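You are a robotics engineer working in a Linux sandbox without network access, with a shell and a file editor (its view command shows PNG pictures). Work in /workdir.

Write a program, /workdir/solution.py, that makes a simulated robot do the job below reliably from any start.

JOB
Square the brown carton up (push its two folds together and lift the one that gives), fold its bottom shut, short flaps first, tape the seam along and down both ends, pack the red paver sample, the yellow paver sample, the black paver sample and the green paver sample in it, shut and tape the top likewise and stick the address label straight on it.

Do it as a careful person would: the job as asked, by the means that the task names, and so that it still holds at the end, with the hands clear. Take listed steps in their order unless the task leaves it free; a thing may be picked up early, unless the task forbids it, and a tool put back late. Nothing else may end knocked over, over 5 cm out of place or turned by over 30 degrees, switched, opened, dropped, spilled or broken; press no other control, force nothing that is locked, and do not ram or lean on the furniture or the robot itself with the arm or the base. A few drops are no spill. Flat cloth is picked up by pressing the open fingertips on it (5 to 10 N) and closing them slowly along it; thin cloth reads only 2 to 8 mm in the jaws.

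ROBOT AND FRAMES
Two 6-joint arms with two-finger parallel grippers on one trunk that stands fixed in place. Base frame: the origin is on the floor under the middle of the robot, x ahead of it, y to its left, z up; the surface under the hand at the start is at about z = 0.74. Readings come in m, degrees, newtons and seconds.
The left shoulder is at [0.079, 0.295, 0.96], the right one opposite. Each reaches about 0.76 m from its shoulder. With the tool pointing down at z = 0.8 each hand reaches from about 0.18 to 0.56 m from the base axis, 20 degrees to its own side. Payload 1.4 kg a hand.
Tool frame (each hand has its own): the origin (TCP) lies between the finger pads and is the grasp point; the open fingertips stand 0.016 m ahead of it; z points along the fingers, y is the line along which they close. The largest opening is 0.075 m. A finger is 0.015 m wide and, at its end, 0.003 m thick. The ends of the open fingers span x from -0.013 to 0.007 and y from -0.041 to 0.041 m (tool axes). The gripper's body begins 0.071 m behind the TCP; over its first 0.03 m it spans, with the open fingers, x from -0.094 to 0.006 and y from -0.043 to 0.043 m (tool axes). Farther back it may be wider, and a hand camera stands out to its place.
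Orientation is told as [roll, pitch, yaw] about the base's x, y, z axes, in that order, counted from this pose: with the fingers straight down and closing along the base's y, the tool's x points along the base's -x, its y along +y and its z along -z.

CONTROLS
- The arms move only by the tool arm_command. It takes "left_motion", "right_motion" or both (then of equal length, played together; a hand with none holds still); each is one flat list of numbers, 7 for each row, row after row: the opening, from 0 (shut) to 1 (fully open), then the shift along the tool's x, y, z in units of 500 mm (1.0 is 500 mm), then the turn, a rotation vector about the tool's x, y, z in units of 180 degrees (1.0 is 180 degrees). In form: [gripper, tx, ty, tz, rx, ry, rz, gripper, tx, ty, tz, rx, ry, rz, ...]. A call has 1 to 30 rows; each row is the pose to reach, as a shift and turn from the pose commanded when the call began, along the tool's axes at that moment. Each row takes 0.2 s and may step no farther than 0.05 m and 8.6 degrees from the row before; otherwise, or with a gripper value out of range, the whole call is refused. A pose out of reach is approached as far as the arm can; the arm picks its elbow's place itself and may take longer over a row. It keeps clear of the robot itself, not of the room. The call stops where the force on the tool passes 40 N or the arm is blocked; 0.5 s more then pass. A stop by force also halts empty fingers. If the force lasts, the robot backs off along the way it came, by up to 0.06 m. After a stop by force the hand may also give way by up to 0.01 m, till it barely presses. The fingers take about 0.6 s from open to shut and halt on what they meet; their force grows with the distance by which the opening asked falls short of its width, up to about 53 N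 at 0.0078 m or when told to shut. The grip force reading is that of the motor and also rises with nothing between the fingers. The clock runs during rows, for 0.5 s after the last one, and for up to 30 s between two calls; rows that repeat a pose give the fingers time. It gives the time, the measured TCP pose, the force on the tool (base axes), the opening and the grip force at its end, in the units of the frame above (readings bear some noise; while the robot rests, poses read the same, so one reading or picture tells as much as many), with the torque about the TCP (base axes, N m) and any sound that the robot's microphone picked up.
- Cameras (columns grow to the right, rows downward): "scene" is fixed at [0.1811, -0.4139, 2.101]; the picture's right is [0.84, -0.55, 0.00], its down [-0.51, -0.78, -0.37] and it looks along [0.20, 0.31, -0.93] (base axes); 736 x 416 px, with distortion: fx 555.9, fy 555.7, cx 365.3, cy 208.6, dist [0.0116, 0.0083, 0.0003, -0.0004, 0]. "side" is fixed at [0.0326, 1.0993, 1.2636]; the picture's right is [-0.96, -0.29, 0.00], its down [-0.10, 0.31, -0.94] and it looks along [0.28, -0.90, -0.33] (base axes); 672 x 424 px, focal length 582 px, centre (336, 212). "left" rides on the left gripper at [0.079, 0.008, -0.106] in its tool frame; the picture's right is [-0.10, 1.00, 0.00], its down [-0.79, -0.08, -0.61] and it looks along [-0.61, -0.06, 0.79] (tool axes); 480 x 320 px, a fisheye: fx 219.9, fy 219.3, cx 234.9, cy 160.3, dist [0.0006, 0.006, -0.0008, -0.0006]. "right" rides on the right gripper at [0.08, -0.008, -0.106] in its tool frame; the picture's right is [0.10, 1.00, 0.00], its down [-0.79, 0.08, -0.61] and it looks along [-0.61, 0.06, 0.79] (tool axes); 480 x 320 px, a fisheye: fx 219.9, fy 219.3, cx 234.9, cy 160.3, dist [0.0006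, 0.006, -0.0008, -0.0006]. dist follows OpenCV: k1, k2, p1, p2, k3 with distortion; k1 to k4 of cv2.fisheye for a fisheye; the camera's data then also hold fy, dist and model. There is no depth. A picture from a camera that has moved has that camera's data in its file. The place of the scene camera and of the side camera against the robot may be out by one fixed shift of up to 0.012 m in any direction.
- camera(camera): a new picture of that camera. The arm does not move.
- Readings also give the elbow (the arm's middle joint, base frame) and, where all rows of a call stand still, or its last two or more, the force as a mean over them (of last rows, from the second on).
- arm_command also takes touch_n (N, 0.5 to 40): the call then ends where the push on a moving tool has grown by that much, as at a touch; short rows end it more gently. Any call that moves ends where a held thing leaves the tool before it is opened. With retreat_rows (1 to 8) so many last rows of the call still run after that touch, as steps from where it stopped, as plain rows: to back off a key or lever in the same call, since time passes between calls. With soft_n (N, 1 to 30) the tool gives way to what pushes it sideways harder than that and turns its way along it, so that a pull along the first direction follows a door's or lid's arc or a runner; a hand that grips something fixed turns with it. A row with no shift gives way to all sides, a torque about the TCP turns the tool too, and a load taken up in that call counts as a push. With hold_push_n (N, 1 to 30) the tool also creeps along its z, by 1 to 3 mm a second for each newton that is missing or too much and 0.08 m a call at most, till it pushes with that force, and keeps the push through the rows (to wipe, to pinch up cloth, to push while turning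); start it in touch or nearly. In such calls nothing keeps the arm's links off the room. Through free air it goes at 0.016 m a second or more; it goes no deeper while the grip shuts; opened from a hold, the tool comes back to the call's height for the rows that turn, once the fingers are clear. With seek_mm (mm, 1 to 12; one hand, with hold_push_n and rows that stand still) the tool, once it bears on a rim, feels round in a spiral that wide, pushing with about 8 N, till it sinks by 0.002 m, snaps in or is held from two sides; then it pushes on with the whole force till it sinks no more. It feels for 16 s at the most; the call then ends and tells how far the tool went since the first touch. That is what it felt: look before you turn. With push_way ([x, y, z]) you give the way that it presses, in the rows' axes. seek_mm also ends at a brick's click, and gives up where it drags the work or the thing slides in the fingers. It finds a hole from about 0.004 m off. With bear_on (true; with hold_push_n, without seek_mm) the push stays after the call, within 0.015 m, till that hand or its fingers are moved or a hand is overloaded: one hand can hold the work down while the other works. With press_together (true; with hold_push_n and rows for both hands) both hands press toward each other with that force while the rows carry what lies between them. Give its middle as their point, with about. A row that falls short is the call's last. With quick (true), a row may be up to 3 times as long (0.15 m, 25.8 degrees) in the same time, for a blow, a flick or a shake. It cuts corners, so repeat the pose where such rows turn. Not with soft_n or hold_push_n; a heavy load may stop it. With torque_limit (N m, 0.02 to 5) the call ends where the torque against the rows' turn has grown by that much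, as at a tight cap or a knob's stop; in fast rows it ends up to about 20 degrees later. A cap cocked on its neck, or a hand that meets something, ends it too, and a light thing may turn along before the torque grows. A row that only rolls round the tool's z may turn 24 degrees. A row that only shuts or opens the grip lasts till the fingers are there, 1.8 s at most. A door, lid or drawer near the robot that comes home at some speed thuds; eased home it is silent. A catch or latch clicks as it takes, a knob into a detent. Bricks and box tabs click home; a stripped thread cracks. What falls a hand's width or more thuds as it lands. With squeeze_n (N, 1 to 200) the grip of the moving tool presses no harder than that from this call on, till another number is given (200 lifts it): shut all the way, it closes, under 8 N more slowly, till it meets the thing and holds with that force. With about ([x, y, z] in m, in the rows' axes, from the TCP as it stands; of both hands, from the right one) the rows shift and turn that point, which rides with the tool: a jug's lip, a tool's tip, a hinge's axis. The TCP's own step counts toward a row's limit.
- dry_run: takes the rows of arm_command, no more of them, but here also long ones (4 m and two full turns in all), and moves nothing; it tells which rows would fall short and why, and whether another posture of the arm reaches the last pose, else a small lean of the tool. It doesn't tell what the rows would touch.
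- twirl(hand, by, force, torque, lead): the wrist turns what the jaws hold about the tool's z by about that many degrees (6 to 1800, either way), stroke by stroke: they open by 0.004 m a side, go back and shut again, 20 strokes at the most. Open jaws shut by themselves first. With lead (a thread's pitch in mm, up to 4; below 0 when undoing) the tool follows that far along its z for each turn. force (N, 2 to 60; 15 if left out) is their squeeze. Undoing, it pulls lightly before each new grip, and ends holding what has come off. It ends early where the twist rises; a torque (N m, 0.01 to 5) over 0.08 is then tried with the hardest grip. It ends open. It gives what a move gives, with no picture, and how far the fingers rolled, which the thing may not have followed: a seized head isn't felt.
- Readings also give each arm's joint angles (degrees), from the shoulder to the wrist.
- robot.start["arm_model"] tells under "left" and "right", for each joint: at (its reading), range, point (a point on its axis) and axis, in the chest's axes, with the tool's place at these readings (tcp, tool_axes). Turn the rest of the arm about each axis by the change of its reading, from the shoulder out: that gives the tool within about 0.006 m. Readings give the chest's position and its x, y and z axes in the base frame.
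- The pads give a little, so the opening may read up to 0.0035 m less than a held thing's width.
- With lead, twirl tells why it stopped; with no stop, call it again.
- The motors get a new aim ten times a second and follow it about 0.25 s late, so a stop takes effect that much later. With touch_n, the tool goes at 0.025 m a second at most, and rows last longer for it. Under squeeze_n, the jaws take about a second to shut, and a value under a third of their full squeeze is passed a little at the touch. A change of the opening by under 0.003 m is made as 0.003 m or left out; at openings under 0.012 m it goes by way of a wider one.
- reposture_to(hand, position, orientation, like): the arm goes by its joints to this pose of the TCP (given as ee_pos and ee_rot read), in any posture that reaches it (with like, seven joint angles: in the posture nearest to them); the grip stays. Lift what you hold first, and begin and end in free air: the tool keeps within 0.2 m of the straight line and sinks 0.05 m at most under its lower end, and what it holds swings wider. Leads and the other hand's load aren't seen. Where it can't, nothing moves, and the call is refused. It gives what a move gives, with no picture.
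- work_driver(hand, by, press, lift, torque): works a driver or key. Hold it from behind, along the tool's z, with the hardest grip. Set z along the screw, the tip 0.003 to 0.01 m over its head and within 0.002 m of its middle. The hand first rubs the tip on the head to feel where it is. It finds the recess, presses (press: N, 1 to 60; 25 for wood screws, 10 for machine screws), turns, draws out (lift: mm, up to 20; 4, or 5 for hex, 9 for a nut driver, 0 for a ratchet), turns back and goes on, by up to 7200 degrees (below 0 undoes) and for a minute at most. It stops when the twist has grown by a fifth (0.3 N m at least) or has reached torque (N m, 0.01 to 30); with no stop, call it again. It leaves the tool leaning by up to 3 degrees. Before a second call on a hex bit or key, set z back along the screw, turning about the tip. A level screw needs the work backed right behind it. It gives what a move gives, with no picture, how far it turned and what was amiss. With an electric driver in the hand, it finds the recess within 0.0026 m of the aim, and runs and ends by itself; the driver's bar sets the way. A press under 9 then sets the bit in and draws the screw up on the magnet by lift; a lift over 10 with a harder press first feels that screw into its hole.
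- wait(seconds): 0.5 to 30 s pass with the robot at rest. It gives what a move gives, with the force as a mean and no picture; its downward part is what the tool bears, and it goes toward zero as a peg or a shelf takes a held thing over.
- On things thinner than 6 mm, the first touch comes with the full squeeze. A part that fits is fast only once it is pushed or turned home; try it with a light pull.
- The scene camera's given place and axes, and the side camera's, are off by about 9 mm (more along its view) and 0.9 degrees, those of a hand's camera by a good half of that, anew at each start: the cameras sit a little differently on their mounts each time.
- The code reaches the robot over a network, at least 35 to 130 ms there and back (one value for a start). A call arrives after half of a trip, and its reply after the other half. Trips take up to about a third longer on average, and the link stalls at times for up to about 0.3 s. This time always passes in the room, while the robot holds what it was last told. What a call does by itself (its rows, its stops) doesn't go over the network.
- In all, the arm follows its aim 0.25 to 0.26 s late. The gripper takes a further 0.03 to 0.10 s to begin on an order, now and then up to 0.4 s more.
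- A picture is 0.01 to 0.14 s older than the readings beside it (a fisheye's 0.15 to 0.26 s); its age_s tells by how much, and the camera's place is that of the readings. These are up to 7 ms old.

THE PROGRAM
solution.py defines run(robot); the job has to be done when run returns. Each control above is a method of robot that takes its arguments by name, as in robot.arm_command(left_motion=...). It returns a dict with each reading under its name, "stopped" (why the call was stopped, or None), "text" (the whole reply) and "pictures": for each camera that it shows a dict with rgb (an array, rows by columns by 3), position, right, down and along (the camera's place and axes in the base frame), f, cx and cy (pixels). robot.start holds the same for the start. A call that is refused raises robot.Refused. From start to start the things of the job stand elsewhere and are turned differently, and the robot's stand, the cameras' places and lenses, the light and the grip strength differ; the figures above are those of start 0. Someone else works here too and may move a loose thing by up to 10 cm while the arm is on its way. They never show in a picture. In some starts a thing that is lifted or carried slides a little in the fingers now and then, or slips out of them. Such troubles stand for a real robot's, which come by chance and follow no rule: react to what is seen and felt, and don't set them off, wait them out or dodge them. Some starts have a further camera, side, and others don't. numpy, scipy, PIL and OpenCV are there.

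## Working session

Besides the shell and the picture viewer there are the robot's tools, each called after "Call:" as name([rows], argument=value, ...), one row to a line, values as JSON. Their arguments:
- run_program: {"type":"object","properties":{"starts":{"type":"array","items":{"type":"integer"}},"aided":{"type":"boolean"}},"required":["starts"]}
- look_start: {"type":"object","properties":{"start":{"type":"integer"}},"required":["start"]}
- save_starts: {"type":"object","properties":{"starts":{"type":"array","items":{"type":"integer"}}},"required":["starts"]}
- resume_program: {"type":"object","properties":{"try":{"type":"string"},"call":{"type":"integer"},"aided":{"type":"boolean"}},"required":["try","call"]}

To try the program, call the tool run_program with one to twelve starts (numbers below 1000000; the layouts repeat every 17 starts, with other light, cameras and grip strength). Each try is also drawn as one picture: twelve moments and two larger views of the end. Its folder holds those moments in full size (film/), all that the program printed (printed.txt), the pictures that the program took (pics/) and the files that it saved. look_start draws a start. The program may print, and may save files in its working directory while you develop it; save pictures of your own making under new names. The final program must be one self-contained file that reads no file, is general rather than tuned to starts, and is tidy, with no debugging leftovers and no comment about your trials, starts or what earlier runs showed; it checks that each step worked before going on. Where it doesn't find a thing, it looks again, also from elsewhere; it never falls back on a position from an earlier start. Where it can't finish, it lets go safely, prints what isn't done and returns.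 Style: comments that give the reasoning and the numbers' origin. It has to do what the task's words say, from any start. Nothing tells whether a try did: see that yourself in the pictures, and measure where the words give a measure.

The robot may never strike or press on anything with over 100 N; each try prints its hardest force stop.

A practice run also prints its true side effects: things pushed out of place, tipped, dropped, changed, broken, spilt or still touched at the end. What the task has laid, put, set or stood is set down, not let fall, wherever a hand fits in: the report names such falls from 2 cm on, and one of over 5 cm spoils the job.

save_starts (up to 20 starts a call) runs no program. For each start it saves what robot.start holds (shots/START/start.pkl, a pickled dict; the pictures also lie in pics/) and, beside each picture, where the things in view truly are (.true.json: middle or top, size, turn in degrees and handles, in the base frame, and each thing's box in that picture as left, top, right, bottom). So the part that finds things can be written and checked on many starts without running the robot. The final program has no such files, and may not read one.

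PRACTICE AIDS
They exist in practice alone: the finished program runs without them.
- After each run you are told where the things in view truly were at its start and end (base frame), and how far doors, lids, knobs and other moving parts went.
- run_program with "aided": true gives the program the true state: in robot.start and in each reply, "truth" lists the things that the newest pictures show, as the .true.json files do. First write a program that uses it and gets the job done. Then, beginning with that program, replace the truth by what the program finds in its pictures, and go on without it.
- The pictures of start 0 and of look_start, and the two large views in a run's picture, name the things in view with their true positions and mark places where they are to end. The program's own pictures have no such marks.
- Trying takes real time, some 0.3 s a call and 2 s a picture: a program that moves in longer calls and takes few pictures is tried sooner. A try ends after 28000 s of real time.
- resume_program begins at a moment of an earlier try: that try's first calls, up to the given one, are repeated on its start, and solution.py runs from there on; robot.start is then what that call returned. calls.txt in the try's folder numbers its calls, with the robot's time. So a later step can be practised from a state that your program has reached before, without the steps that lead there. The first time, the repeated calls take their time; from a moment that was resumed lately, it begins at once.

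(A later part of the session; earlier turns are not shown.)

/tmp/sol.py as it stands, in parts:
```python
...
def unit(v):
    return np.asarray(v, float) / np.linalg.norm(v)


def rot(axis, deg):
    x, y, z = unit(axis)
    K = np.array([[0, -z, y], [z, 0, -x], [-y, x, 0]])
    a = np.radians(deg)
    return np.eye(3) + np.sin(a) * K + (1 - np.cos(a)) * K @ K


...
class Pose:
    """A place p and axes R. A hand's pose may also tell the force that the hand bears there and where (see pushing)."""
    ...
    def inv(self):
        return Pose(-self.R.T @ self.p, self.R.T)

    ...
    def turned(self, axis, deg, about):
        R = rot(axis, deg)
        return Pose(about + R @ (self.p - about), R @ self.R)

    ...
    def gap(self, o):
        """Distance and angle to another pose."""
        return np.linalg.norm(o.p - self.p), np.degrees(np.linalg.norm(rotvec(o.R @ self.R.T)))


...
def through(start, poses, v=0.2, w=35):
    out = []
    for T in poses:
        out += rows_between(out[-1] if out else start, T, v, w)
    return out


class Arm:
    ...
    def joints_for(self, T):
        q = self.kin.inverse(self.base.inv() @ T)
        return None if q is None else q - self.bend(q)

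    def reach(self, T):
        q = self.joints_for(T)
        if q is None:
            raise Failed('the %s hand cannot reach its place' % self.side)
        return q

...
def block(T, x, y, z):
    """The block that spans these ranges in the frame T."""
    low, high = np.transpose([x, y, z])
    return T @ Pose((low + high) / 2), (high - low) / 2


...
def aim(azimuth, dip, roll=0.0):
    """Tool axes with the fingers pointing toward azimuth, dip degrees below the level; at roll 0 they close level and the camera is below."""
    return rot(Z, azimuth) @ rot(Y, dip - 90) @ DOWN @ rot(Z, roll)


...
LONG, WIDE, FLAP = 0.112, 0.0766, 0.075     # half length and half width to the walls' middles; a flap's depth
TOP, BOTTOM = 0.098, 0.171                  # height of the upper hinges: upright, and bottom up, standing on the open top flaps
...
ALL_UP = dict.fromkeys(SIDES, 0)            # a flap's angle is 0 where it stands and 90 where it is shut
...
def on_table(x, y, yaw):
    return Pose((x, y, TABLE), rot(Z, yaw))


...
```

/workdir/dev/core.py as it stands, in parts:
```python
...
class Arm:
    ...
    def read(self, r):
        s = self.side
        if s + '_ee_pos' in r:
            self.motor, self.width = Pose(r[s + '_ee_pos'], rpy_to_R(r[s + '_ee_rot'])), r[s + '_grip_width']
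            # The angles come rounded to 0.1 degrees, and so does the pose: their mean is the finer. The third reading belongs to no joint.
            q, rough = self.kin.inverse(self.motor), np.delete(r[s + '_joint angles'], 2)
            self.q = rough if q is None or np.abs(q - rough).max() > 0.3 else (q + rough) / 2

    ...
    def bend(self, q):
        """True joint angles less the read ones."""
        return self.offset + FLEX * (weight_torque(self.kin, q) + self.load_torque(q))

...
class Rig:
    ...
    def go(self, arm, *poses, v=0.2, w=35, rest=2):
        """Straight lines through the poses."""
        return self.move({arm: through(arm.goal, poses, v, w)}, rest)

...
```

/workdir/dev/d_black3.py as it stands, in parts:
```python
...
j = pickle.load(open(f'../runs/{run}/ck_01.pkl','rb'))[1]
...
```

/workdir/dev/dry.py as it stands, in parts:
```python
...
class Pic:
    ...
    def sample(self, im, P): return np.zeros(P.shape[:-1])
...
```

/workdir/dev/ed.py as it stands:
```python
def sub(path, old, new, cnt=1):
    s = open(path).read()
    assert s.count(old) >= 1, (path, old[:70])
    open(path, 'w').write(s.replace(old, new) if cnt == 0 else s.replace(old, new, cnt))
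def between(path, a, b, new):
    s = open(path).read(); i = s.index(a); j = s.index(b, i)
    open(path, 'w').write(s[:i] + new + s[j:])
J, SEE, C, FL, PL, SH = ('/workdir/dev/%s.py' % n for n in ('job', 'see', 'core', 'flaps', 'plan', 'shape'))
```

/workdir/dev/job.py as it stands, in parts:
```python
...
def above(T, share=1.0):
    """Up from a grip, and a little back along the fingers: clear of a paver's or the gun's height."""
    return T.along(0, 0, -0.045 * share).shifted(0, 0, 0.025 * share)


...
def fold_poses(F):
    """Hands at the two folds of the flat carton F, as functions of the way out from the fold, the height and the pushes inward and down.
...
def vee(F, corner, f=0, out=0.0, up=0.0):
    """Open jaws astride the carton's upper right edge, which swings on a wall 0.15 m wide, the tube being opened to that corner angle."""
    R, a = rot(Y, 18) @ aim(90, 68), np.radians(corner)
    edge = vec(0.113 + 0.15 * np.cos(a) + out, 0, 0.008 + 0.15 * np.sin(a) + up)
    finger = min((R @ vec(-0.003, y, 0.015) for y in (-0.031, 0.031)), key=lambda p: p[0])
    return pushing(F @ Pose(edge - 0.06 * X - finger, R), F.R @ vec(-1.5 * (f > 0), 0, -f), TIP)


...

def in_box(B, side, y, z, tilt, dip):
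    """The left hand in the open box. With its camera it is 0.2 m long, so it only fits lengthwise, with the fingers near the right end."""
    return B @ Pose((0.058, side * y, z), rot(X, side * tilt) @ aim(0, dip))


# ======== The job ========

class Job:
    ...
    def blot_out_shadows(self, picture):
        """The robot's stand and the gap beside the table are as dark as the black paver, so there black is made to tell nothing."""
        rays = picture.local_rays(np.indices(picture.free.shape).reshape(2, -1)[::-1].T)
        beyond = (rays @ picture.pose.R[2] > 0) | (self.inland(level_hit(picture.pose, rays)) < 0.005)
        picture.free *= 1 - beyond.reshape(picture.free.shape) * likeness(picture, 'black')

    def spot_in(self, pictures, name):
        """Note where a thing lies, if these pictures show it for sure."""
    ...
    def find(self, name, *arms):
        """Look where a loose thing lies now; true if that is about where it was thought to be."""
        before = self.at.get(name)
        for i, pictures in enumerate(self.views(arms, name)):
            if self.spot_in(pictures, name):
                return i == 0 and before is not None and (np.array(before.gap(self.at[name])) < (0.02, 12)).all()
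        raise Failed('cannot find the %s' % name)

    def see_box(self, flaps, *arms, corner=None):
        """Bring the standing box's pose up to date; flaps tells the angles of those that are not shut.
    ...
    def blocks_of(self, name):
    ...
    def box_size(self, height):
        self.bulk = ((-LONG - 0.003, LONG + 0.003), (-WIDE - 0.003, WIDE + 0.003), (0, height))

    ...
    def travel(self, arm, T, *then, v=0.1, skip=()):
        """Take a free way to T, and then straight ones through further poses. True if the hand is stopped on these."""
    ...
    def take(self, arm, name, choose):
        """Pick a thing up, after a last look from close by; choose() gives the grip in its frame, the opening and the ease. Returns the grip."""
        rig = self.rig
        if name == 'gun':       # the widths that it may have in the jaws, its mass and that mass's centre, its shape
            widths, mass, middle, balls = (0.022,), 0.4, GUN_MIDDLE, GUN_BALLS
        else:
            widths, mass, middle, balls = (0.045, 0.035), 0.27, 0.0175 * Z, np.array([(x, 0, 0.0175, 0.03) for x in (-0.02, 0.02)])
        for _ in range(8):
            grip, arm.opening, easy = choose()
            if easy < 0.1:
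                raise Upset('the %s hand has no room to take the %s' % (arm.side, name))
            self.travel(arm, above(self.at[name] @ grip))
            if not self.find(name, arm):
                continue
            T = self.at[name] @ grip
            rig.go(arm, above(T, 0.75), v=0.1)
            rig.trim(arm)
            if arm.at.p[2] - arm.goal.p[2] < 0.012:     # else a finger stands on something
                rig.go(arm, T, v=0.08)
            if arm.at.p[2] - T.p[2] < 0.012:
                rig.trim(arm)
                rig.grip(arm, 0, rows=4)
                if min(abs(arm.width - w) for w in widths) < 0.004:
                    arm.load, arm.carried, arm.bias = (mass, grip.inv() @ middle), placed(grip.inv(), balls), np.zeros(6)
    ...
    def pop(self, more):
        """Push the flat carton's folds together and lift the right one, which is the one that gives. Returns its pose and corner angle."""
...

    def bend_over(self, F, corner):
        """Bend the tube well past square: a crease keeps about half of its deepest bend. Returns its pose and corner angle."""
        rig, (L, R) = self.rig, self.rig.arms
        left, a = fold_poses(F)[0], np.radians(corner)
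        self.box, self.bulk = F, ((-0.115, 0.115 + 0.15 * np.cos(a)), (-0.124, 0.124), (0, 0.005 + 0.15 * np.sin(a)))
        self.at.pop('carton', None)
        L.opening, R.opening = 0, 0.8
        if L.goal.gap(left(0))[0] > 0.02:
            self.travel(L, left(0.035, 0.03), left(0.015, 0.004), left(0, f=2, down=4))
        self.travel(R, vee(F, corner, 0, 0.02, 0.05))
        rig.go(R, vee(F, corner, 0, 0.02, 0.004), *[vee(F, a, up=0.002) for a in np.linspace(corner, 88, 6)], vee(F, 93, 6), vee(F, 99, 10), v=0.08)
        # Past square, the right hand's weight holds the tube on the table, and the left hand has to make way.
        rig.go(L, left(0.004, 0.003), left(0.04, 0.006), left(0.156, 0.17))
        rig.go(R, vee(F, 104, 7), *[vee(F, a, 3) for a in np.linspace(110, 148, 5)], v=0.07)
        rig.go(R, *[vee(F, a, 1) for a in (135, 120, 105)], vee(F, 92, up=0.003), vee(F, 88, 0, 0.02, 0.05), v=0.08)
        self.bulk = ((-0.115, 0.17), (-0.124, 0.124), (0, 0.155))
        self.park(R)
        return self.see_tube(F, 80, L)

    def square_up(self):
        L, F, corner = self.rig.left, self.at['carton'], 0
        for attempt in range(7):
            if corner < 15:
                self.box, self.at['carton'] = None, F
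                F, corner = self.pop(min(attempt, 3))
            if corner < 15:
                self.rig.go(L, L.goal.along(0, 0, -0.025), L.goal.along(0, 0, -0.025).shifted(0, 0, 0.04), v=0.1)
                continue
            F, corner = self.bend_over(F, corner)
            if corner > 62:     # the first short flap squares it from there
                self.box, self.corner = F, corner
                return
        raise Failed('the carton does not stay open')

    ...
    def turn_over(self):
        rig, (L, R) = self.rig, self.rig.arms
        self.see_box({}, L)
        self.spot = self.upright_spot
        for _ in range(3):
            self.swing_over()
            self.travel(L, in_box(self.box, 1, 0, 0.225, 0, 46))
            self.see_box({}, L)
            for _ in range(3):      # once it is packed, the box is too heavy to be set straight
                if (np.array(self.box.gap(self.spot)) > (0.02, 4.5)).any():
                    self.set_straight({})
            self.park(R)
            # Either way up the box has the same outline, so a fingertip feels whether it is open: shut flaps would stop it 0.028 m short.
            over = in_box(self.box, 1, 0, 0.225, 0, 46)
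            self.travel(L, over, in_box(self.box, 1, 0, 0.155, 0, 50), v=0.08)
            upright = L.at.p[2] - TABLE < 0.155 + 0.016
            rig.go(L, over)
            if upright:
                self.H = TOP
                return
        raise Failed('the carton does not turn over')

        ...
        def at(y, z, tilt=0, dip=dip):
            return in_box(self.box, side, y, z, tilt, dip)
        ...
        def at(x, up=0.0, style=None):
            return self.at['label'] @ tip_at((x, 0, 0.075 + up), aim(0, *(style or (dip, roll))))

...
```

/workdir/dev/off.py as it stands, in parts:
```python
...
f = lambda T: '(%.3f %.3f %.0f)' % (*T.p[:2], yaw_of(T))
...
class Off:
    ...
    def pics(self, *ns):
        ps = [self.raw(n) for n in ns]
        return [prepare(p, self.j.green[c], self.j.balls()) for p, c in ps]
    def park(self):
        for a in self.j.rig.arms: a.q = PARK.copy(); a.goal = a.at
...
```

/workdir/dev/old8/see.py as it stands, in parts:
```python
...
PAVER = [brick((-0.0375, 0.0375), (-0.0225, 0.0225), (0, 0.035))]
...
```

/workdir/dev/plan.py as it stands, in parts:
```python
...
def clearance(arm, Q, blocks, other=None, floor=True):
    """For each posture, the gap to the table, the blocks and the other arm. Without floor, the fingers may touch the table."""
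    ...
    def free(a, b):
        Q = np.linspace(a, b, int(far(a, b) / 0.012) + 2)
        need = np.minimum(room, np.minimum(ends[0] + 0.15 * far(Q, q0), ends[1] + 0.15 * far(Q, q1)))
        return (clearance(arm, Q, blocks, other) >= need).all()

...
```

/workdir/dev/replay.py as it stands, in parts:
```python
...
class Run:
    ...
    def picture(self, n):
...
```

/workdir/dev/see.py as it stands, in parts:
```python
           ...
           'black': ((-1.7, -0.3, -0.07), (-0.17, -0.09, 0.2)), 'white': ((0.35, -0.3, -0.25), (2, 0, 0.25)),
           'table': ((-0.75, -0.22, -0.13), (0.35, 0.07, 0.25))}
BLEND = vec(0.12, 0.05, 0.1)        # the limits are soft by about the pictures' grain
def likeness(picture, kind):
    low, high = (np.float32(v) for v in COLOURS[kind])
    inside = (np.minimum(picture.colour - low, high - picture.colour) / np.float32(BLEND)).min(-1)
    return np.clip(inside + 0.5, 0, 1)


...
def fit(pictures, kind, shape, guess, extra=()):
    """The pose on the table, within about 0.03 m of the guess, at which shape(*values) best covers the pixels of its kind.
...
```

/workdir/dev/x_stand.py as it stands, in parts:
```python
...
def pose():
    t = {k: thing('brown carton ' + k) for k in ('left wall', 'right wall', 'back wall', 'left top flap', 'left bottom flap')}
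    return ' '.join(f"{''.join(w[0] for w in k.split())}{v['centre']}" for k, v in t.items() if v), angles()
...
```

View /workdir/v/a.png

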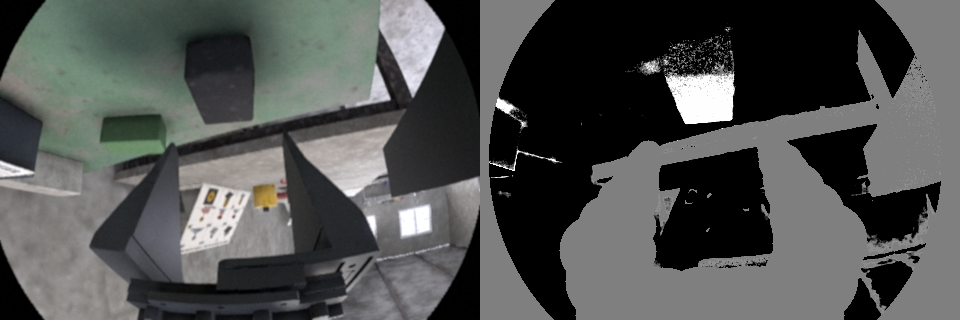

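```bash
cd /workdir/dev; sed -n 860,1120p job.py; grep -n "def inverse" -A32 kin.py
```

```text
        push, held, L.opening = aim(-14, 54, 80), R.goal, 0
        rig.go(L, F('left', 0, 0.11, 0.02, push, off=0.035), v=0.12)
        for more in (0, 1, 2):
            self.see_box({**ALL_UP, 'right': 105})
            rig.go(L, F('left', 0, 0.057, 0.03, push, off=0.03), F('left', 0, 0.057, 0.03, push, off=0.018), v=0.1)
            rig.trim(L)
            for a, r, f in ((10, 0.057, 2.5), (22, 0.057, 5), (36, 0.056, 5), (55, 0.052, 4), (80, 0.046, 4.5), (107, 0.042, 6)):
                brace = (f + more) * max(np.cos(np.radians(a)), 0) * self.box.R[:, 0]
                rig.both((F('left', a, r, 0.03, push, f + more), pushing(held, -held.bears[0] - brace, TIP)), v=0.04)
                if L.miss > 0.02:
                    break
            else:
                rig.go(L, *[F('left', a, 0.045, 0.03, push) for a in (80, 55)], F('left', 50, 0.045, 0.03, push).shifted(0, 0, 0.07), v=0.1)
                return
            rig.both((F('left', 0, 0.06, 0.03, push, off=0.035), held), v=0.08)
        raise Failed('the left short flap does not bend')

    def bend_near_flap(self):
        """The left hand bends the near flap half way, while its inner finger holds the left short flap down. True if it has not slipped."""
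        rig, L, H, P = self.rig, self.rig.left, self.H, self.on_box
        L.opening = 0.8
        rig.go(L, P(fork(H, 0, 0.11)), v=0.12)
        self.see_box({**ALL_UP, 'near': 8, 'right': 105, 'left': 65}, L)
        rig.go(L, P(fork(H, 0, 0.10)), P(fork(H, 0, 0.045)), v=0.08)
        L.opening = 0.54
        rig.go(L, P(fork(H, 0, 0.035)), P(fork(H, 0, 0.012), -2 * Z), P(fork(H, 0), -9 * Z), v=0.05)
        rig.go(L, P(fork(H, 25), -10 * Z), P(fork(H, 55), -10 * Z), w=15)
        back = [P(fork(H, 20), -5 * Z), P(fork(H, 15, 0.012)), P(fork(H, 15, 0.11, 0.005))]
        self.see_box({**ALL_UP, 'near': 42, 'right': 105, 'left': 90})
        if np.linalg.norm(self.off_by(L, fork(H, 55))) < 0.016:
            return True
        rig.go(L, *back, v=0.08, w=25)
        return False

    def on_near_flap(self, angle, f=0, off=0.004, radius=0.054):
        """A flat right hand meets the flap with the tip's rough corner. A push flatter than 0.3 : 1 would shove the box, a steeper one slip."""
        return self.on_box(on_flap('near', angle, self.H, radius, 0.045, aim(115, 33), off)[0], (0, min(0.15 + (90 - angle) / 110, 0.3) * f, -f))

    def take_over_near_flap(self):
        """The right hand leaves the right short flap, now caught, and presses the near flap down; true if it is down."""
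        rig, (L, R), H, P, hold, near = self.rig, self.rig.arms, self.H, self.on_box, self.over_right_wall, self.on_near_flap
        R.opening = 0.85
        rig.go(R, hold(85, 0.045, 0), hold(85, 0.045, 0).shifted(0, 0, 0.03), P(tip_at((0.085, 0.02, H + 0.1), aim(115, 42, 6))), v=0.12)
        L.opening, R.opening = 0.24, 0
        rig.both((P(fork(H, 60), -10 * Z), near(45).shifted(0, 0, 0.06)), (P(fork(H, 66, 0, -0.002), -10 * Z), near(52, off=0.025)), v=0.12, w=15)
        rig.trim(R)
        shares = ((-0.002, 10, near(57)), (-0.002, 6, near(61, 5)), (0, 2, near(63, 8)))
        rig.both(*[(P(fork(H, 66, 0, out), -f * Z), T) for out, f, T in shares], v=0.04)
        # The least rub would drag the box, so the jaws open and rise clear of both flaps before they leave.
        L.opening, free = 0.4, fork(H, 64, 0.004, 0.009)
        rig.both((P(free), near(63, 8.5)), v=0.02)
        rig.both((P(free.along(0, 0, -0.05)), near(66, 9)), (P(fork(H, 45, 0.03, 0.01).along(0, 0, -0.07)), near(68, 9)), v=0.1)
        if R.miss < 0.018:
            rig.go(R, near(80, 10), near(92, 13), v=0.04)
        return R.miss < 0.018

    def fold_near_flap(self):
        rig, (L, R), hold = self.rig, self.rig.arms, self.over_right_wall
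        for _ in range(5):
            if self.bend_near_flap():
                if self.take_over_near_flap():
                    return
            elif not self.astray():
                continue
            # Left alone, the near flap rests at about 24 degrees and keeps the short flaps caught, so both hands are free to begin anew.
            caught = {**ALL_UP, 'near': 24, 'right': 82, 'left': 82}
            R.opening = 0.95 * (R.opening > 0)
            rig.go(R, relaxed(R.goal), R.goal.along(0, 0, -0.03).shifted(0, 0, 0.06), v=0.1)
            self.see_box(caught, L, R)
            if self.astray():
                self.set_straight(caught)
            R.opening = 0.95
            self.travel(R, hold(40, 0.06, 0).shifted(0, 0, 0.06), hold(40, 0.055, 0, 0.012))
            self.press_right_flap(70)
            L.opening = 0.8
            self.travel(L, self.on_box(fork(self.H, 0, 0.12)))
        raise Failed('the near flap does not go down')

    def fold_far_flap(self):
        """The left hand creases the far flap, and then holds both long flaps down with a finger on each."""
        rig, (L, R), H, P = self.rig, self.rig.arms, self.H, self.on_box

        def far(angle, radius=0.05, f=0):
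            return P(pinch('far', angle, H, radius), -f * Z, 0 * Z)

        def astride(y, rise, sideways=0, f=0):
            return P(straddle(H, y, rise), vec(0, -sideways, -f))
        L.opening = 0.7
        rig.go(L, L.goal.shifted(0, 0, 0.04), far(0, 0.12), v=0.12)
        self.pinch_flap('far', lambda: self.see_box({'far': -3}, L))
        rig.go(L, *[far(a, f=3) for a in (10, 30, 50, 70)], w=18)
        rig.go(L, far(50), far(37))     # where it comes to rest
        self.see_box({'far': 37})
        if (self.box.inv() @ (R.at @ TIP))[1] > 0.003:      # the box has slid under the right fingertip, and the far flap would come down on it
            near = self.on_near_flap
            rig.go(R, relaxed(R.goal), relaxed(R.goal).along(0, 0, -0.03), near(78, 2, radius=0.047), near(92, 13, radius=0.047), v=0.04)
            self.see_box({'far': 37})
        rig.grip(L, 0.3)
        rig.go(L, far(37, 0.11))
        L.bias = np.zeros(6)
        L.opening = 0.66
        for _ in range(4):
            rig.go(L, astride(0.02, 0.085), astride(0.02, 0.055), v=0.1)
            rig.go(L, astride(0.016, 0.042, 1.5, 2), astride(0.004, 0.025, 2.5, 6), astride(0, 0.01, 1, 9), astride(0, 0, 0, 12), v=0.04)
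            self.see_box({})
            if (np.abs(self.off_by(L, straddle(H))) < (0.02, 0.012, 0.012)).all():
                break
            rig.go(L, astride(0.005, 0.015, 0, 3), astride(0.02, 0.055), v=0.08)
        else:
            raise Failed('the long flaps do not lie flat')
        rig.go(R, R.goal.along(0, 0, -0.08), v=0.1)
        self.box_size(H + 0.006)
        self.holding_down = L

    def fold_short_flaps(self):
        self.fold_right_flap()
        self.fold_left_flap()

    def fold_long_flaps(self):
        self.fold_near_flap()
        self.fold_far_flap()

    def shut(self):
        self.fold_short_flaps()
        self.fold_long_flaps()

    # ---- Taping ----
    #
    # The roller, 0.012 m in radius, touches an end wall at x = 0.124 and the flaps at z = 0.013. It lays tape only where it presses with
    # 4 N or more. The strip begins and ends 0.035 to 0.04 m below the rim, which leaves the legs their length of some 0.05 m.

    def gun_at(self, x, z, lean, fx=0.0, fz=0.0):
        """The right hand's pose for the gun's roller on the seam's line, z above the rim, with the handle leaning to the left."""
        grip = ROLLER.inv() @ TAPING_GRIP
        return self.on_box(Pose((x, 0, self.H + z), rot(Y, -lean) @ GUN_UP) @ grip, (fx, 0, fz), grip.inv().p)

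    def roll(self, part, *poses):
        """A part of the strip counts as laid if the tape is heard to rip off the roll, and the box has not given way."""
        rig, R = self.rig, self.rig.right
        rig.heard = ''
        stop = rig.go(R, *poses, v=0.04)
        off = (R.at.p - R.goal.p) * (1, 1, 'wall' not in part)
        if not stop and np.linalg.norm(off) < 0.015 and 'rip' in rig.heard:
            self.laid.add(part)

    def roll_right_half(self):
        """Up the right wall and half way along the seam, while the left hand holds the flaps, and with them the box, down."""
        rig, R, gun = self.rig, self.rig.right, self.gun_at
        self.travel(R, gun(0.165, -0.034, 3))
        rig.go(rig.left, pushing(rig.left.goal, -16.5 * Z, TIP))
        self.see_box({}, R)
        rig.go(R, gun(0.145, -0.034, 3), v=0.05)
        rig.trim(R)
        self.roll('right wall', gun(0.127, -0.034, 3), gun(0.124, -0.034, 3, -5.5), gun(0.124, -0.006, 3, -5.5, 1))
        # The rim is crossed well clear of it. The roller has to come down close behind it; if it rolls off, it comes down farther in.
        rig.go(R, gun(0.127, 0.002, 4, -1, 1), v=0.05, rest=0)
        for x in (0.1, 0.088, 0.076):
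            rig.go(R, gun(0.134, 0.012, 6), gun(0.13, 0.042, 10), gun(x, 0.04, 15), v=0.06)
            rig.trim(R, tol=0.005)
            rig.go(R, gun(x, 0.016, 15), gun(x, 0.013, 15, -0.5, -7), v=0.04)
            if R.at.p[2] > R.goal.p[2] - 0.011:
                return self.roll('right half', gun(0.02, 0.013, 15, -0.5, -7))
            rig.go(R, gun(0.134, 0, 6), v=0.05)

    def roll_left_half(self):
        """On along the seam and down the left wall."""
        rig, (L, R), gun = self.rig, self.rig.arms, self.gun_at

        def steady(azimuth):
            return tip_at((-0.082, 0.062, self.H + 0.005), aim(azimuth, 20, -85))

        def room(azimuth):
            T = self.box @ steady(azimuth)
            reach = ease(L, [T, T.shifted(0, 0, 0.03)], self.blocks('box'), 12, 0.012)
            return reach if reach < 0.3 else min(reach, 1 + apart(L, L.reach(T), R, R.reach(gun(-0.135, -0.04, 44)))[0] / 0.03)
        # The empty box would slide from the roller at the left wall, so the left hand presses on it, if it has room beside the right one.
        azimuth, easy = best((-55, -45, -35), room)
        steadied, L.opening, T = easy > 0.3, 0, steady(azimuth)
        if steadied:
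            self.travel(L, self.on_box(T.shifted(0, 0, 0.03)), self.on_box(T), self.on_box(T, -20 * Z), v=0.05)
        else:
            self.park(L)
        self.roll('left half', gun(0, 0.013, 20, -0.5, -6.5), gun(-0.1, 0.013, 36, -0.5, -6.5))
        if not rig.go(R, gun(-0.106, 0.016, 37, 0, -1), gun(-0.134, 0.016, 40), v=0.04) and (steadied or self.H == TOP):
            self.roll('left wall', gun(-0.134, -0.016, 44), gun(-0.124, -0.016, 44, 2), gun(-0.122, -0.016, 44, 6), gun(-0.122, -0.04, 44, 6, -0.3))
            rig.go(R, R.goal.shifted(-0.015 * self.box.R[:, 0]), v=0.05)
        if steadied:
            rig.go(L, self.on_box(T), self.on_box(T.along(0, 0, -0.015).shifted(0, 0, 0.035)), v=0.1)
            self.park(L)
        # Drawn 0.085 m away from where it last stuck, the tape snaps on the blade.
        rig.go(R, R.goal.shifted(-0.085 * self.box.R[:, 0] + 0.01 * Z), gun(-0.22, 0.06, 36), v=0.07)
        self.see_box({})

    def lay_strip(self):
        """Roll one strip up the right wall, along the seam and down the left wall; or what is missing of it."""
        rig, (L, R), gun = self.rig, self.rig.arms, self.gun_at
        if len(self.laid) == 4:
            return
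        if self.gun_grip(self.at['gun'], grips=[TAPING_GRIP])[2] < 0.15:
            self.move_gun(self.gun_spot)
        self.take(R, 'gun', lambda: self.gun_grip(self.at['gun'], grips=[TAPING_GRIP]))
        if self.holding_down:
            self.roll_right_half()
            if len(self.laid) < 2:
                rig.go(R, relaxed(R.goal), gun(0.12, 0.08, 10), v=0.1)
                return
            rig.go(L, relaxed(L.goal), L.goal.along(0, 0, -0.05), v=0.08)       # the tape holds the flaps now
            self.holding_down = None
        else:
            self.travel(R, gun(0.02, 0.06, 15))
            self.see_box({}, R)
            rig.go(R, gun(0.02, 0.013, 15), gun(0.02, 0.013, 15, -0.5, -7), v=0.05)
        self.roll_left_half()

    def tape(self):
        self.laid = set()
        for _ in range(3):
            self.carrying(self.lay_strip)
            self.carrying(self.stow_gun)
            if len(self.laid) == 4:
                return
            if self.H == BOTTOM and not self.holding_down:
                self.see_box({})
                self.set_straight({})
        raise Failed('the tape does not stick all along')

    # ---- Moving the empty box ----

    def clasp(self, y, force):
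        """A fingertip on each end wall, 0.087 m up: on the walls either way up, clear of the flaps' hinges."""
        rig = self.rig
        rig.left.opening = rig.right.opening = 0
        self.place_hands(*end_tips(self.box, y, 0.087, 0.03))
        rig.both(end_tips(self.box, y, 0.087, 0.015))
        rig.trim(*rig.arms)
        rig.both(end_tips(self.box, y, 0.087, 0.002), end_tips(self.box, y, 0.087, 0, force), v=0.04)

    def astray(self):
        """Has the empty box drifted to where the hands would be in each other's way?"""
        d, turn = self.box.gap(self.spot)
        return self.H == BOTTOM and (d > 0.035 or turn > 8)

    def set_straight(self, flaps):
        self.clasp(0, 5)
        self.rig.both(end_tips(self.spot, 0, 0.087, 0, 5), end_tips(self.spot, 0, 0.087), end_tips(self.spot, 0, 0.087, 0.03), v=0.04, w=12)
        self.box = self.spot
        self.see_box(flaps, *self.rig.arms)

    def swing_over(self):
        """Between two fingertips below and beside its centre of mass (0.11 m up), the box swings over by its own weight."""
        rig, end = self.rig, self.spot.along(0, 0.008, 0)       # it comes down about that much short
        self.clasp(-0.017, 8)
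        # Its corners need 0.15 m to swing through. The lift ends downward, which leaves the soft arms nearer their commands.
        rig.both(end_tips(self.box, -0.017, 0.168, 0, 8), end_tips(self.box, -0.017, 0.158, 0, 7), v=0.04)
        rig.call('wait', seconds=1.5)
        # It hangs some 35 degrees short of upright, so it is rolled flat over the edge that lands first.
        rig.both(*[end_tips(end, y, z, 0, 8) for y, z in ((-0.06, 0.155), (-0.06, 0.116), (-0.03, 0.112), (0, 0.096), (0.017, 0.078))], v=0.045, w=15)
        rig.both(end_tips(end, 0.017, 0.08), end_tips(end, 0.017, 0.082, 0.03), v=0.05)
        self.box = self.spot
        self.box_size(TOP + FLAP)
        self.park(rig.right)
121:    def inverse(self, T):
122-        """Joint angles (elbow up), or None where the wrist is out of reach; the joints' limits are not applied."""
123-        s = self.s
124-        w = T @ vec(-self.HAND_X, 0, -self.HAND) - self.base
125-        a1 = np.degrees(np.arctan2(w[1], w[0]))
126-        R1 = rot(Z, a1)
127-        z = R1.T @ T.R[:, 2]
128-        a5 = np.degrees(np.arcsin(np.clip(z[1], -1, 1)))
129-        pitch = wrap(np.degrees(np.arctan2(-z[2], z[0])) - 45) + 45
130-        y = (R1 @ rot(Y, pitch) @ rot(Z, a5)).T @ T.R[:, 1]
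131-        a6 = np.degrees(np.arctan2(y[2], y[1]))
132-        r = np.hypot(w[0], w[1]) - self.SHOULDER - self.WRIST * np.cos(np.radians(pitch))
133-        h = w[2] + self.WRIST * np.sin(np.radians(pitch))
134-        fore = np.hypot(self.FORE, self.FORE_UP)
135-        c = (r * r + h * h - self.UPPER ** 2 - fore ** 2) / (2 * self.UPPER * fore)
136-        if abs(c) > 1:
137-            return None
138-        bend = np.arccos(c)
139-        q2 = np.degrees(np.arctan2(r, h) - np.arctan2(fore * np.sin(bend), self.UPPER + fore * c))
140-        q3 = np.degrees(bend + np.arctan2(self.FORE_UP, self.FORE))
141-        return vec(s * a1, q2, q3, pitch + 90 - q2 - q3, 90 - s * a5, s * a6)
142-
143-    def room(self, q):
144-        """Degrees to the nearest joint limit or to the nearly stretched elbow (it is straight at 14), where the arm has no lift."""
145-        return np.minimum(np.minimum(q - self.LOW, self.HIGH - q).min(-1), 0.6 * (q[..., 2] - 22))
```

```bash
cd /workdir/dev; cat > d1.py <<'EOF'
from off import *
o = Off('097', 169); j = o.j; L, R = j.rig.arms; o.park()
j.at.pop('carton'); j.at.pop('gun'); j.H = TOP; j.box_size(TOP + FLAP)
j.box = on_table(0.42, -0.125, -53)
for n in sorted(o.files):
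    if n > 280 and o.files[n].endswith('scene'):
        o.park()
        ns = [n] + [n + 1] * o.files.get(n + 1, '').endswith('left')
        sc = o.pics(*ns); j.look = lambda *a: sc
        try: j.see_box(ALL_UP); print(ns, f(j.box), end='; ')
        except Failed: print(ns, 'no', end='; ')
print()
for s, B in ((165, on_table(0.424, -0.122, -52)), (169, on_table(0.423, -0.131, -48)), (169, on_table(0.41, -0.115, -56))):
    L = Off('097', s).j.rig.left
    for z, d, t, y in ((0.225, 46, 0, 0), (0.17, 50, 0, 0), (0.135, 52, 3, 0.005), (0.036, 56, 16, 0.036), (0.036, 56, -16, -0.036), (0.036, 52, 16, 0.036), (0.036, 52, -16, -0.036)):
        for back in np.arange(-0.04, 0.06, 0.002):
            q = L.joints_for(B @ Pose((0.058 - back, y, z), rot(X, t) @ aim(0, d)))
            if q is not None and q[2] > 28: print('%.3f' % back, end=' '); break
    print()
EOF
cat > d2.py <<'EOF'
from off import *
o = Off('097', 163); j = o.j; L, R = j.rig.arms; o.park(); L.opening = 0
F = on_table(0.421, -0.215, -98); left = fold_poses(F)[0]
for F in (on_table(0.421, -0.215, -98), on_table(0.425, -0.19, -100)):
  left = fold_poses(F)[0]
  for path in ([left(0.004, 0.003), left(0.04, 0.006), left(0.156, 0.17)], [left(0.004, 0.003), left(0.03, 0.006), left(0.06, 0.11), left(0.156, 0.17)]):
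    print([round(float(clearance(L, L.reach(T), j.blocks_of('label'), floor=False)[0]), 3) for T in through(left(0), path)])
    tube = block(F.turned(F.R[:, 1], -12, F @ (-0.113 * X)), (-0.115, 0.1), (-0.124, 0.124), (0, 0.155))
    print('   tube', [round(float(clearance(L, L.reach(T), [tube], floor=False)[0]), 3) for T in through(left(0), path)])
EOF
(python d1.py > o1.txt 2>&1 & python d2.py > o2.txt 2>&1; wait); cat o1.txt o2.txt; ls -t | head -60 | tr '\n' ' '; ls ../shots | wc -l
```

```text
[288] (0.401 -0.136 -57); [290, 291] (0.400 -0.136 -57); [305, 306] (0.416 -0.112 -53); [310] (0.419 -0.113 -52); [312, 313] (0.418 -0.115 -54); [322] (0.418 -0.115 -54); [324] (0.419 -0.114 -52); [334] (0.422 -0.111 -52); [336, 337] (0.421 -0.113 -54); [338] (0.421 -0.112 -54); [340, 341] (0.422 -0.112 -54); [351, 352] (0.421 -0.112 -54); [354, 355] (0.422 -0.112 -54); [363] (0.421 -0.112 -53); [365] (0.423 -0.110 -51); [375] (0.424 -0.130 -47); [377, 378] (0.423 -0.131 -48); [387] (0.424 -0.131 -48); [394, 395] (0.423 -0.131 -48); 
0.006 0.002 0.000 -0.002 0.000 -0.018 -0.016 
0.014 0.010 0.008 0.008 0.006 -0.008 -0.010 
-0.008 -0.010 -0.012 -0.016 -0.012 -0.032 -0.028 
[0.029, -0.004, 0.01, 0.029, 0.038, 0.039, 0.04, 0.041]
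   tube [-0.006, 0.029, 0.034, 0.036, 0.038, 0.039, 0.04, 0.041]
[0.029, 0.005, 0.019, 0.036, 0.037, 0.039, 0.04, 0.041]
   tube [-0.006, 0.019, 0.022, 0.025, 0.028, 0.039, 0.04, 0.041]
[0.007, -0.017, 0.001, 0.02, 0.03, 0.037, 0.038, 0.038]
   tube [-0.005, 0.029, 0.033, 0.035, 0.036, 0.037, 0.038, 0.038]
[0.007, -0.017, 0.016, 0.035, 0.036, 0.037, 0.038, 0.038]
   tube [-0.005, 0.02, 0.022, 0.025, 0.028, 0.037, 0.038, 0.038]
o1.txt o2.txt d2.py d1.py off_097_165.pkl off_097_173.pkl off_097_163.pkl off_097_169.pkl off.py sol_v3.py job.py e1.py d_far.py __pycache__ d_152.py d_156.py d_159.py old10 sol_v2.py d_n147.py see.py d_end.py dry.py plan.py old9 d_map.py d_track.py sol_v1.py dbg.py build.py shape.py reg.py kin.py flaps.py core.py cam.py old8 new job_v8.py harness.py d_blk.py job_v7.py t_first.py d_black3.py d_push3.py d_push2.py d_fork2.py d_push.py job_v6.py d_pop3.py d_pop2.py job_v5.py d_steady4.py d_steady3.py d_fix.py d_scan2.py job_v4.py d_steady2.py d_near.py job_v3.py 21
```

```bash
cd /workdir/dev; cat > d2.py <<'EOF'
from off import *
np.set_printoptions(precision=2, suppress=True)
def stats(p, pts):
    C = p.sample(p.colour, pts[None])[0]; return np.percentile(C, [15, 50, 85], axis=0).T.round(2).tolist()
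g = np.array([(a, b) for a in np.linspace(-0.7, 0.7, 8) for b in np.linspace(-0.7, 0.7, 8)])
def faces(T, lo, hi, p):
    c, h = (np.array(lo) + hi) / 2, (np.array(hi) - lo) / 2
    for ax in range(3):
        for s in (1, -1):
            n = s * np.eye(3)[ax]
            if (T.R @ n) @ unit(p.pose.p - T @ (c + n * h)) > 0.25:
                P = np.zeros((64, 3)); P[:, [i for i in range(3) if i != ax]] = g; P[:, ax] = s
                P = T @ (c + P * h)
                if p.sample(p.free, P[None]).mean() > 0.9: print('     ', n, stats(p, P))
for s, ns, B in ((173, (352, 353), None), (173, (355, 356), None), (169, (377, 378), on_table(0.519, 0.246, -33)), (163, (43, 44), None), (165, (296, 297), on_table(0.475, 0.118, 115))):
    o = Off('097', s); j = o.j; o.park()
    for p in o.pics(*ns)[1:]:
        print(s, ns, 'paver'); faces(B or j.at['black'], (-0.0375, -0.0225, 0), (0.0375, 0.0225, 0.035), p)
        print('  feeder'); faces(j.at['label'], (-0.03, -0.055, 0), (0.08, 0.055, 0.06), p)
EOF
python d2.py; cat d_black3.py | head -40
```

```text
173 (352, 353) paver
      [-1. -0. -0.] [[-1.39, -1.31, -1.24], [-0.19, -0.17, -0.15], [-0.14, -0.12, -0.1]]
      [0. 0. 1.] [[-0.71, -0.62, -0.54], [-0.19, -0.18, -0.17], [-0.02, 0.0, 0.02]]
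  feeder
173 (355, 356) paver
      [0. 0. 1.] [[-0.51, -0.46, -0.43], [-0.19, -0.18, -0.18], [0.01, 0.02, 0.03]]
  feeder
169 (377, 378) paver
      [-1. -0. -0.] [[-1.43, -1.3, -1.22], [-0.2, -0.15, -0.1], [0.03, 0.09, 0.14]]
      [0. 0. 1.] [[-1.09, -0.95, -0.75], [-0.18, -0.16, -0.13], [0.03, 0.08, 0.12]]
  feeder
163 (43, 44) paver
      [1. 0. 0.] [[-1.28, -1.06, -0.91], [-0.19, -0.17, -0.15], [0.01, 0.04, 0.06]]
      [0. 0. 1.] [[-0.66, -0.57, -0.5], [-0.19, -0.18, -0.17], [0.0, 0.02, 0.03]]
  feeder
      [-1. -0. -0.] [[-0.96, -0.79, -0.71], [-0.17, -0.16, -0.14], [-0.16, -0.14, -0.13]]
      [0. 1. 0.] [[-0.72, -0.65, -0.57], [-0.17, -0.16, -0.15], [-0.11, -0.1, -0.08]]
165 (296, 297) paver
      [1. 0. 0.] [[-0.07, -0.0, 0.03], [-0.0, 0.0, 0.01], [-0.0, 0.01, 0.02]]
      [0. 0. 1.] [[-0.11, -0.06, -0.01], [-0.03, -0.01, 0.0], [0.01, 0.03, 0.05]]
  feeder
      [0. 1. 0.] [[-1.0, -0.9, -0.84], [-0.17, -0.15, -0.14], [-0.1, -0.08, -0.07]]
import sys, pickle
from job import *
run = sys.argv[1]
j = pickle.load(open(f'../runs/{run}/ck_01.pkl','rb'))[1]
d, truth = pickle.load(open(f'../runs/{run}/p004__scene.pk','rb')); d['rgb'] = cv2.imread(f'../runs/{run}/p004__scene.png')[..., ::-1]
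p = Picture(d); p.pose = j.rig.scene_pose
prepare(p, j.green['scene'], j.balls())
print([ (t['centre'], t['yaw']) for t in truth if 'paver' in t['name']], j.edge, j.wall)
ims = [cv2.cvtColor((likeness(p, k) * 255).astype(np.uint8), cv2.COLOR_GRAY2BGR) for k in ('black', 'table')]
cv2.imwrite('../v/a.png', np.hstack(ims))
for t in truth:
    if 'paver' in t['name']:
        uv = p.project(np.array(t['centre'])+[0,0,0.017]).astype(int); print(uv, p.colour[uv[1]-4:uv[1]+5, uv[0]-4:uv[0]+5].mean((0,1)))
```

```bash
cd /workdir/dev; mkdir -p old11; cp job.py see.py core.py plan.py old11/; cat ed.py | head -20; cat > e1.py <<'EOF'
from ed import *
sub(SEE, """           'table': ((-0.75, -0.22, -0.13), (0.35, 0.07, 0.25))}""",
"""           'table': ((-0.75, -0.22, -0.13), (0.35, 0.07, 0.25)), 'shade': ((-1.9, -0.3, -0.25), (-1.05, -0.09, -0.05))}""")
sub(J, '''        """The robot's stand and the gap beside the table are as dark as the black paver, so there black is made to tell nothing."""''',
'''        """The robot's stand and the gap beside the table are as dark as the black paver, so there black is made to tell nothing.
        Nor does a deep, bluish shade, which may be on the paver as well as on the feeder."""''')
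sub(J, """        picture.free *= 1 - beyond.reshape(picture.free.shape) * likeness(picture, 'black')
""", """        picture.free *= (1 - beyond.reshape(picture.free.shape) * likeness(picture, 'black')) * (1 - likeness(picture, 'shade'))
""")
between(J, "def in_box(B, side", "# ======== The job", '''def in_box(arm, B, side, y, z, tilt, dip):
    """The left hand in the open box. With its camera it is 0.2 m long, so it only fits lengthwise, with the fingers near the right end.
    Where that would stretch the arm out, it stays nearer (there is 0.02 m to spare) and lies flatter, which tilts the paver's corner down."""
    for k in np.linspace(0, 1.25, 6):
        T = B @ Pose((0.058 - 0.012 * k, side * y, z + 0.005 * k), rot(X, side * tilt) @ aim(0, dip - 8 * k))
        q = arm.joints_for(T)
        if q is not None and q[2] > 36:
            break
    return T


''')
s = open(J).read()
s = s.replace('in_box(self.box, ', 'in_box(L, self.box, ')
open(J, 'w').write(s)
sub(J, """        for _ in range(8):
            grip, arm.opening, easy = choose()
""", """        confirmed = False       # it lies where it was thought to, though that could be seen only from elsewhere
        for _ in range(8):
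            grip, arm.opening, easy = choose()
""")
sub(J, """            self.travel(arm, above(self.at[name] @ grip))
            if not self.find(name, arm):
                continue
            T = self.at[name] @ grip
""", """            before = self.at[name]
            self.travel(arm, above(before @ grip))
            if not confirmed and not self.find(name, arm):
                confirmed = before.gap(self.at[name])[0] < 0.01
                continue
            T, confirmed = self.at[name] @ grip, False
""")
sub(J, '''    def bend_over(self, F, corner):
        """Bend the tube well past square: a crease keeps about half of its deepest bend. Returns its pose and corner angle."""
''', '''    def bend_over(self, F, corner, lead):
        """Bend the tube well past square: a crease keeps about half of its deepest bend. Returns its pose and corner angle.
        The edge rises steeply at first, so the right hand begins lead too far in, lest its finger slip off while the tube slides to the left tip."""
''')
sub(J, """        rig.go(R, vee(F, corner, 0, 0.02, 0.004), *[vee(F, a, up=0.002) for a in np.linspace(corner, 88, 6)], vee(F, 93, 6), vee(F, 99, 10), v=0.08)
""", """        rising = [vee(F, corner + t * (88 - corner), 0, lead * (t - 1), 0.002) for t in np.linspace(0, 1, 6)]
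        rig.go(R, vee(F, corner, 0, 0.02, 0.004), *rising, vee(F, 93, 6), vee(F, 99, 10), v=0.08)
""")
sub(J, "left(0.004, 0.003), left(0.04, 0.006), left(0.156, 0.17))", "left(0.004, 0.003), left(0.03, 0.01), left(0.065, 0.11), left(0.156, 0.17))")
sub(J, "self.bend_over(F, corner)", "self.bend_over(F, corner, min(0.012 + 0.006 * attempt, 0.026))")
EOF
python e1.py; git diff --stat 2>/dev/null; diff old11/job.py job.py | grep -c '^[<>]'
cat > d2.py <<'EOF'
from off import *
o = Off('097', 173); j = o.j; o.park(); j.at.pop('carton')
for n in (352, 355, 358, 364):
    ps = o.pics(n, n + 1); b = j.at['black']
    print(n, j.spot_in(ps, 'black'), f(j.at['black']))
    r = fit(ps, 'black', lambda: PAVER, b); print('  fit', f(r.pose), r.share, r.area)
    r = fit(ps[1:], 'black', lambda: PAVER, b); print('  fit hand', f(r.pose), r.share, r.area)
o = Off('097', 169); j = o.j; o.park(); j.at.pop('carton'); j.at['black'] = on_table(0.52, 0.239, -35)
for n in (377, 394): print(j.spot_in(o.pics(n, n + 1), 'black'), f(j.at['black']))
o = Off('097', 163); j = o.j; o.park()
print(j.spot_in(o.pics(43, 44), 'black'), f(j.at['black']))
EOF
cat > d1.py <<'EOF'
from off import *
for s, B in ((165, on_table(0.424, -0.122, -52)), (169, on_table(0.423, -0.131, -48)), (169, on_table(0.41, -0.115, -56)), (169, on_table(0.435, -0.145, -48))):
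    L = Off('097', s).j.rig.left; L.opening = 0.6
    walls = [block(B, (-0.1145, -0.1115), (-0.08, 0.08), (0, TOP + FLAP)), block(B, (0.1115, 0.1145), (-0.08, 0.08), (0, TOP + FLAP))]
    for z, d, t, y, side in ((0.225, 46, 0, 0, 1), (0.17, 50, 0, 0, 1), (0.135, 52, 3, 0.005, 1), (0.076, 56, 16, 0.036, 1), (0.036, 56, 16, 0.036, 1), (0.036, 56, 16, 0.036, -1), (0.036, 52, 16, 0.036, -1)):
        T = in_box(L, B, side, y, z, t, d); q = L.joints_for(T)
        print('k%.2f e%.0f c%.3f' % ((0.058 - (B.inv() @ T.p)[0]) / 0.012, q[2], clearance(L, q, walls, floor=False)[0]) if q is not None else None, end=' | ')
    print()
EOF
(python d1.py > o1.txt 2>&1 & python d2.py > o2.txt 2>&1; wait); cat o1.txt o2.txt
```

```text
def sub(path, old, new, cnt=1):
    s = open(path).read()
    assert s.count(old) >= 1, (path, old[:70])
    open(path, 'w').write(s.replace(old, new) if cnt == 0 else s.replace(old, new, cnt))
def between(path, a, b, new):
    s = open(path).read(); i = s.index(a); j = s.index(b, i)
    open(path, 'w').write(s[:i] + new + s[j:])
J, SEE, C, FL, PL, SH = ('/workdir/dev/%s.py' % n for n in ('job', 'see', 'core', 'flaps', 'plan', 'shape'))
46
k0.25 e36 c0.041 | k0.25 e39 c0.025 | k0.25 e41 c0.013 | k0.25 e40 c0.016 | k0.25 e43 c0.017 | k0.25 e42 c0.017 | k-0.00 e46 c0.019 | 
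k0.50 e40 c0.043 | k0.50 e43 c0.020 | k0.50 e44 c0.009 | k0.50 e42 c0.012 | k0.50 e45 c0.013 | k0.25 e36 c0.017 | k0.00 e41 c0.019 | 
k0.00 e38 c0.043 | k0.00 e41 c0.030 | k0.00 e43 c0.018 | k-0.00 e43 c0.014 | k-0.00 e46 c0.013 | k0.00 e43 c0.013 | k0.00 e54 c0.019 | 
k1.00 e44 c0.044 | k0.75 e36 c0.015 | k0.75 e38 c0.005 | k1.00 e44 c0.004 | k0.75 e38 c0.009 | k0.75 e39 c0.009 | k0.50 e43 c0.011 | 
352 True (0.298 0.279 72)
  fit (0.298 0.279 72) 0.68493617 0.0011732490004871593
  fit hand (0.302 0.279 68) 0.85758734 0.0014639195154037372
355 True (0.300 0.276 68)
  fit (0.300 0.276 68) 0.80185074 0.00472179562422531
  fit hand (0.301 0.276 70) 0.91639096 0.0031800656715320437
358 True (0.297 0.280 73)
  fit (0.297 0.280 73) 0.7117505 0.0012996555314664262
  fit hand (0.301 0.280 67) 0.8682287 0.0014324209026054277
364 True (0.297 0.280 74)
  fit (0.297 0.280 74) 0.6893631 0.0011327489538243492
  fit hand (0.301 0.280 68) 0.8587252 0.0014379874137150377
True (0.520 0.245 -33)
True (0.521 0.251 147)
True (0.431 0.087 110)
```

```bash
cd /workdir; python dev/build.py | tail -3; cd dev; (timeout 100 python dry.py 12 > o1.txt 2>&1 & timeout 100 python dry.py 10 > o2.txt 2>&1; wait); tail -4 o1.txt o2.txt | cut -c1-250; cd ..; cp solution.py dev/sol_v4.py; python -c "import ast;ast.parse(open('solution.py').read())"; wc -l solution.py
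```

```text
unused [] twice set() lines 2386 longest 155
undefined ['dip', 'j', 'z', 'a', 'x', 'name']
2386 solution.py
tail: option used in invalid context -- 4
```

```bash
cd /workdir/dev; for f in o1.txt o2.txt; do tail -n 4 $f | cut -c1-250; done
```

```text
12 (0.42 -0.11 -56) (0.47 -0.09 -84) (0.54 -0.47 40) t 749 cpu 31 puts 6 nudges 0 slides 2 roll_left_half:1062fix=8 
10 (0.41 -0.11 -56) (0.41 -0.23 -100) (0.56 -0.63 25) t 766 cpu 37 puts 6 nudges 0 slides 4 take:445fix=6 roll_left_half:1055gap=16 roll_left_half:1056gap=17 roll_left_half:1057fix=7 roll_left_half:1062fix=6 
```

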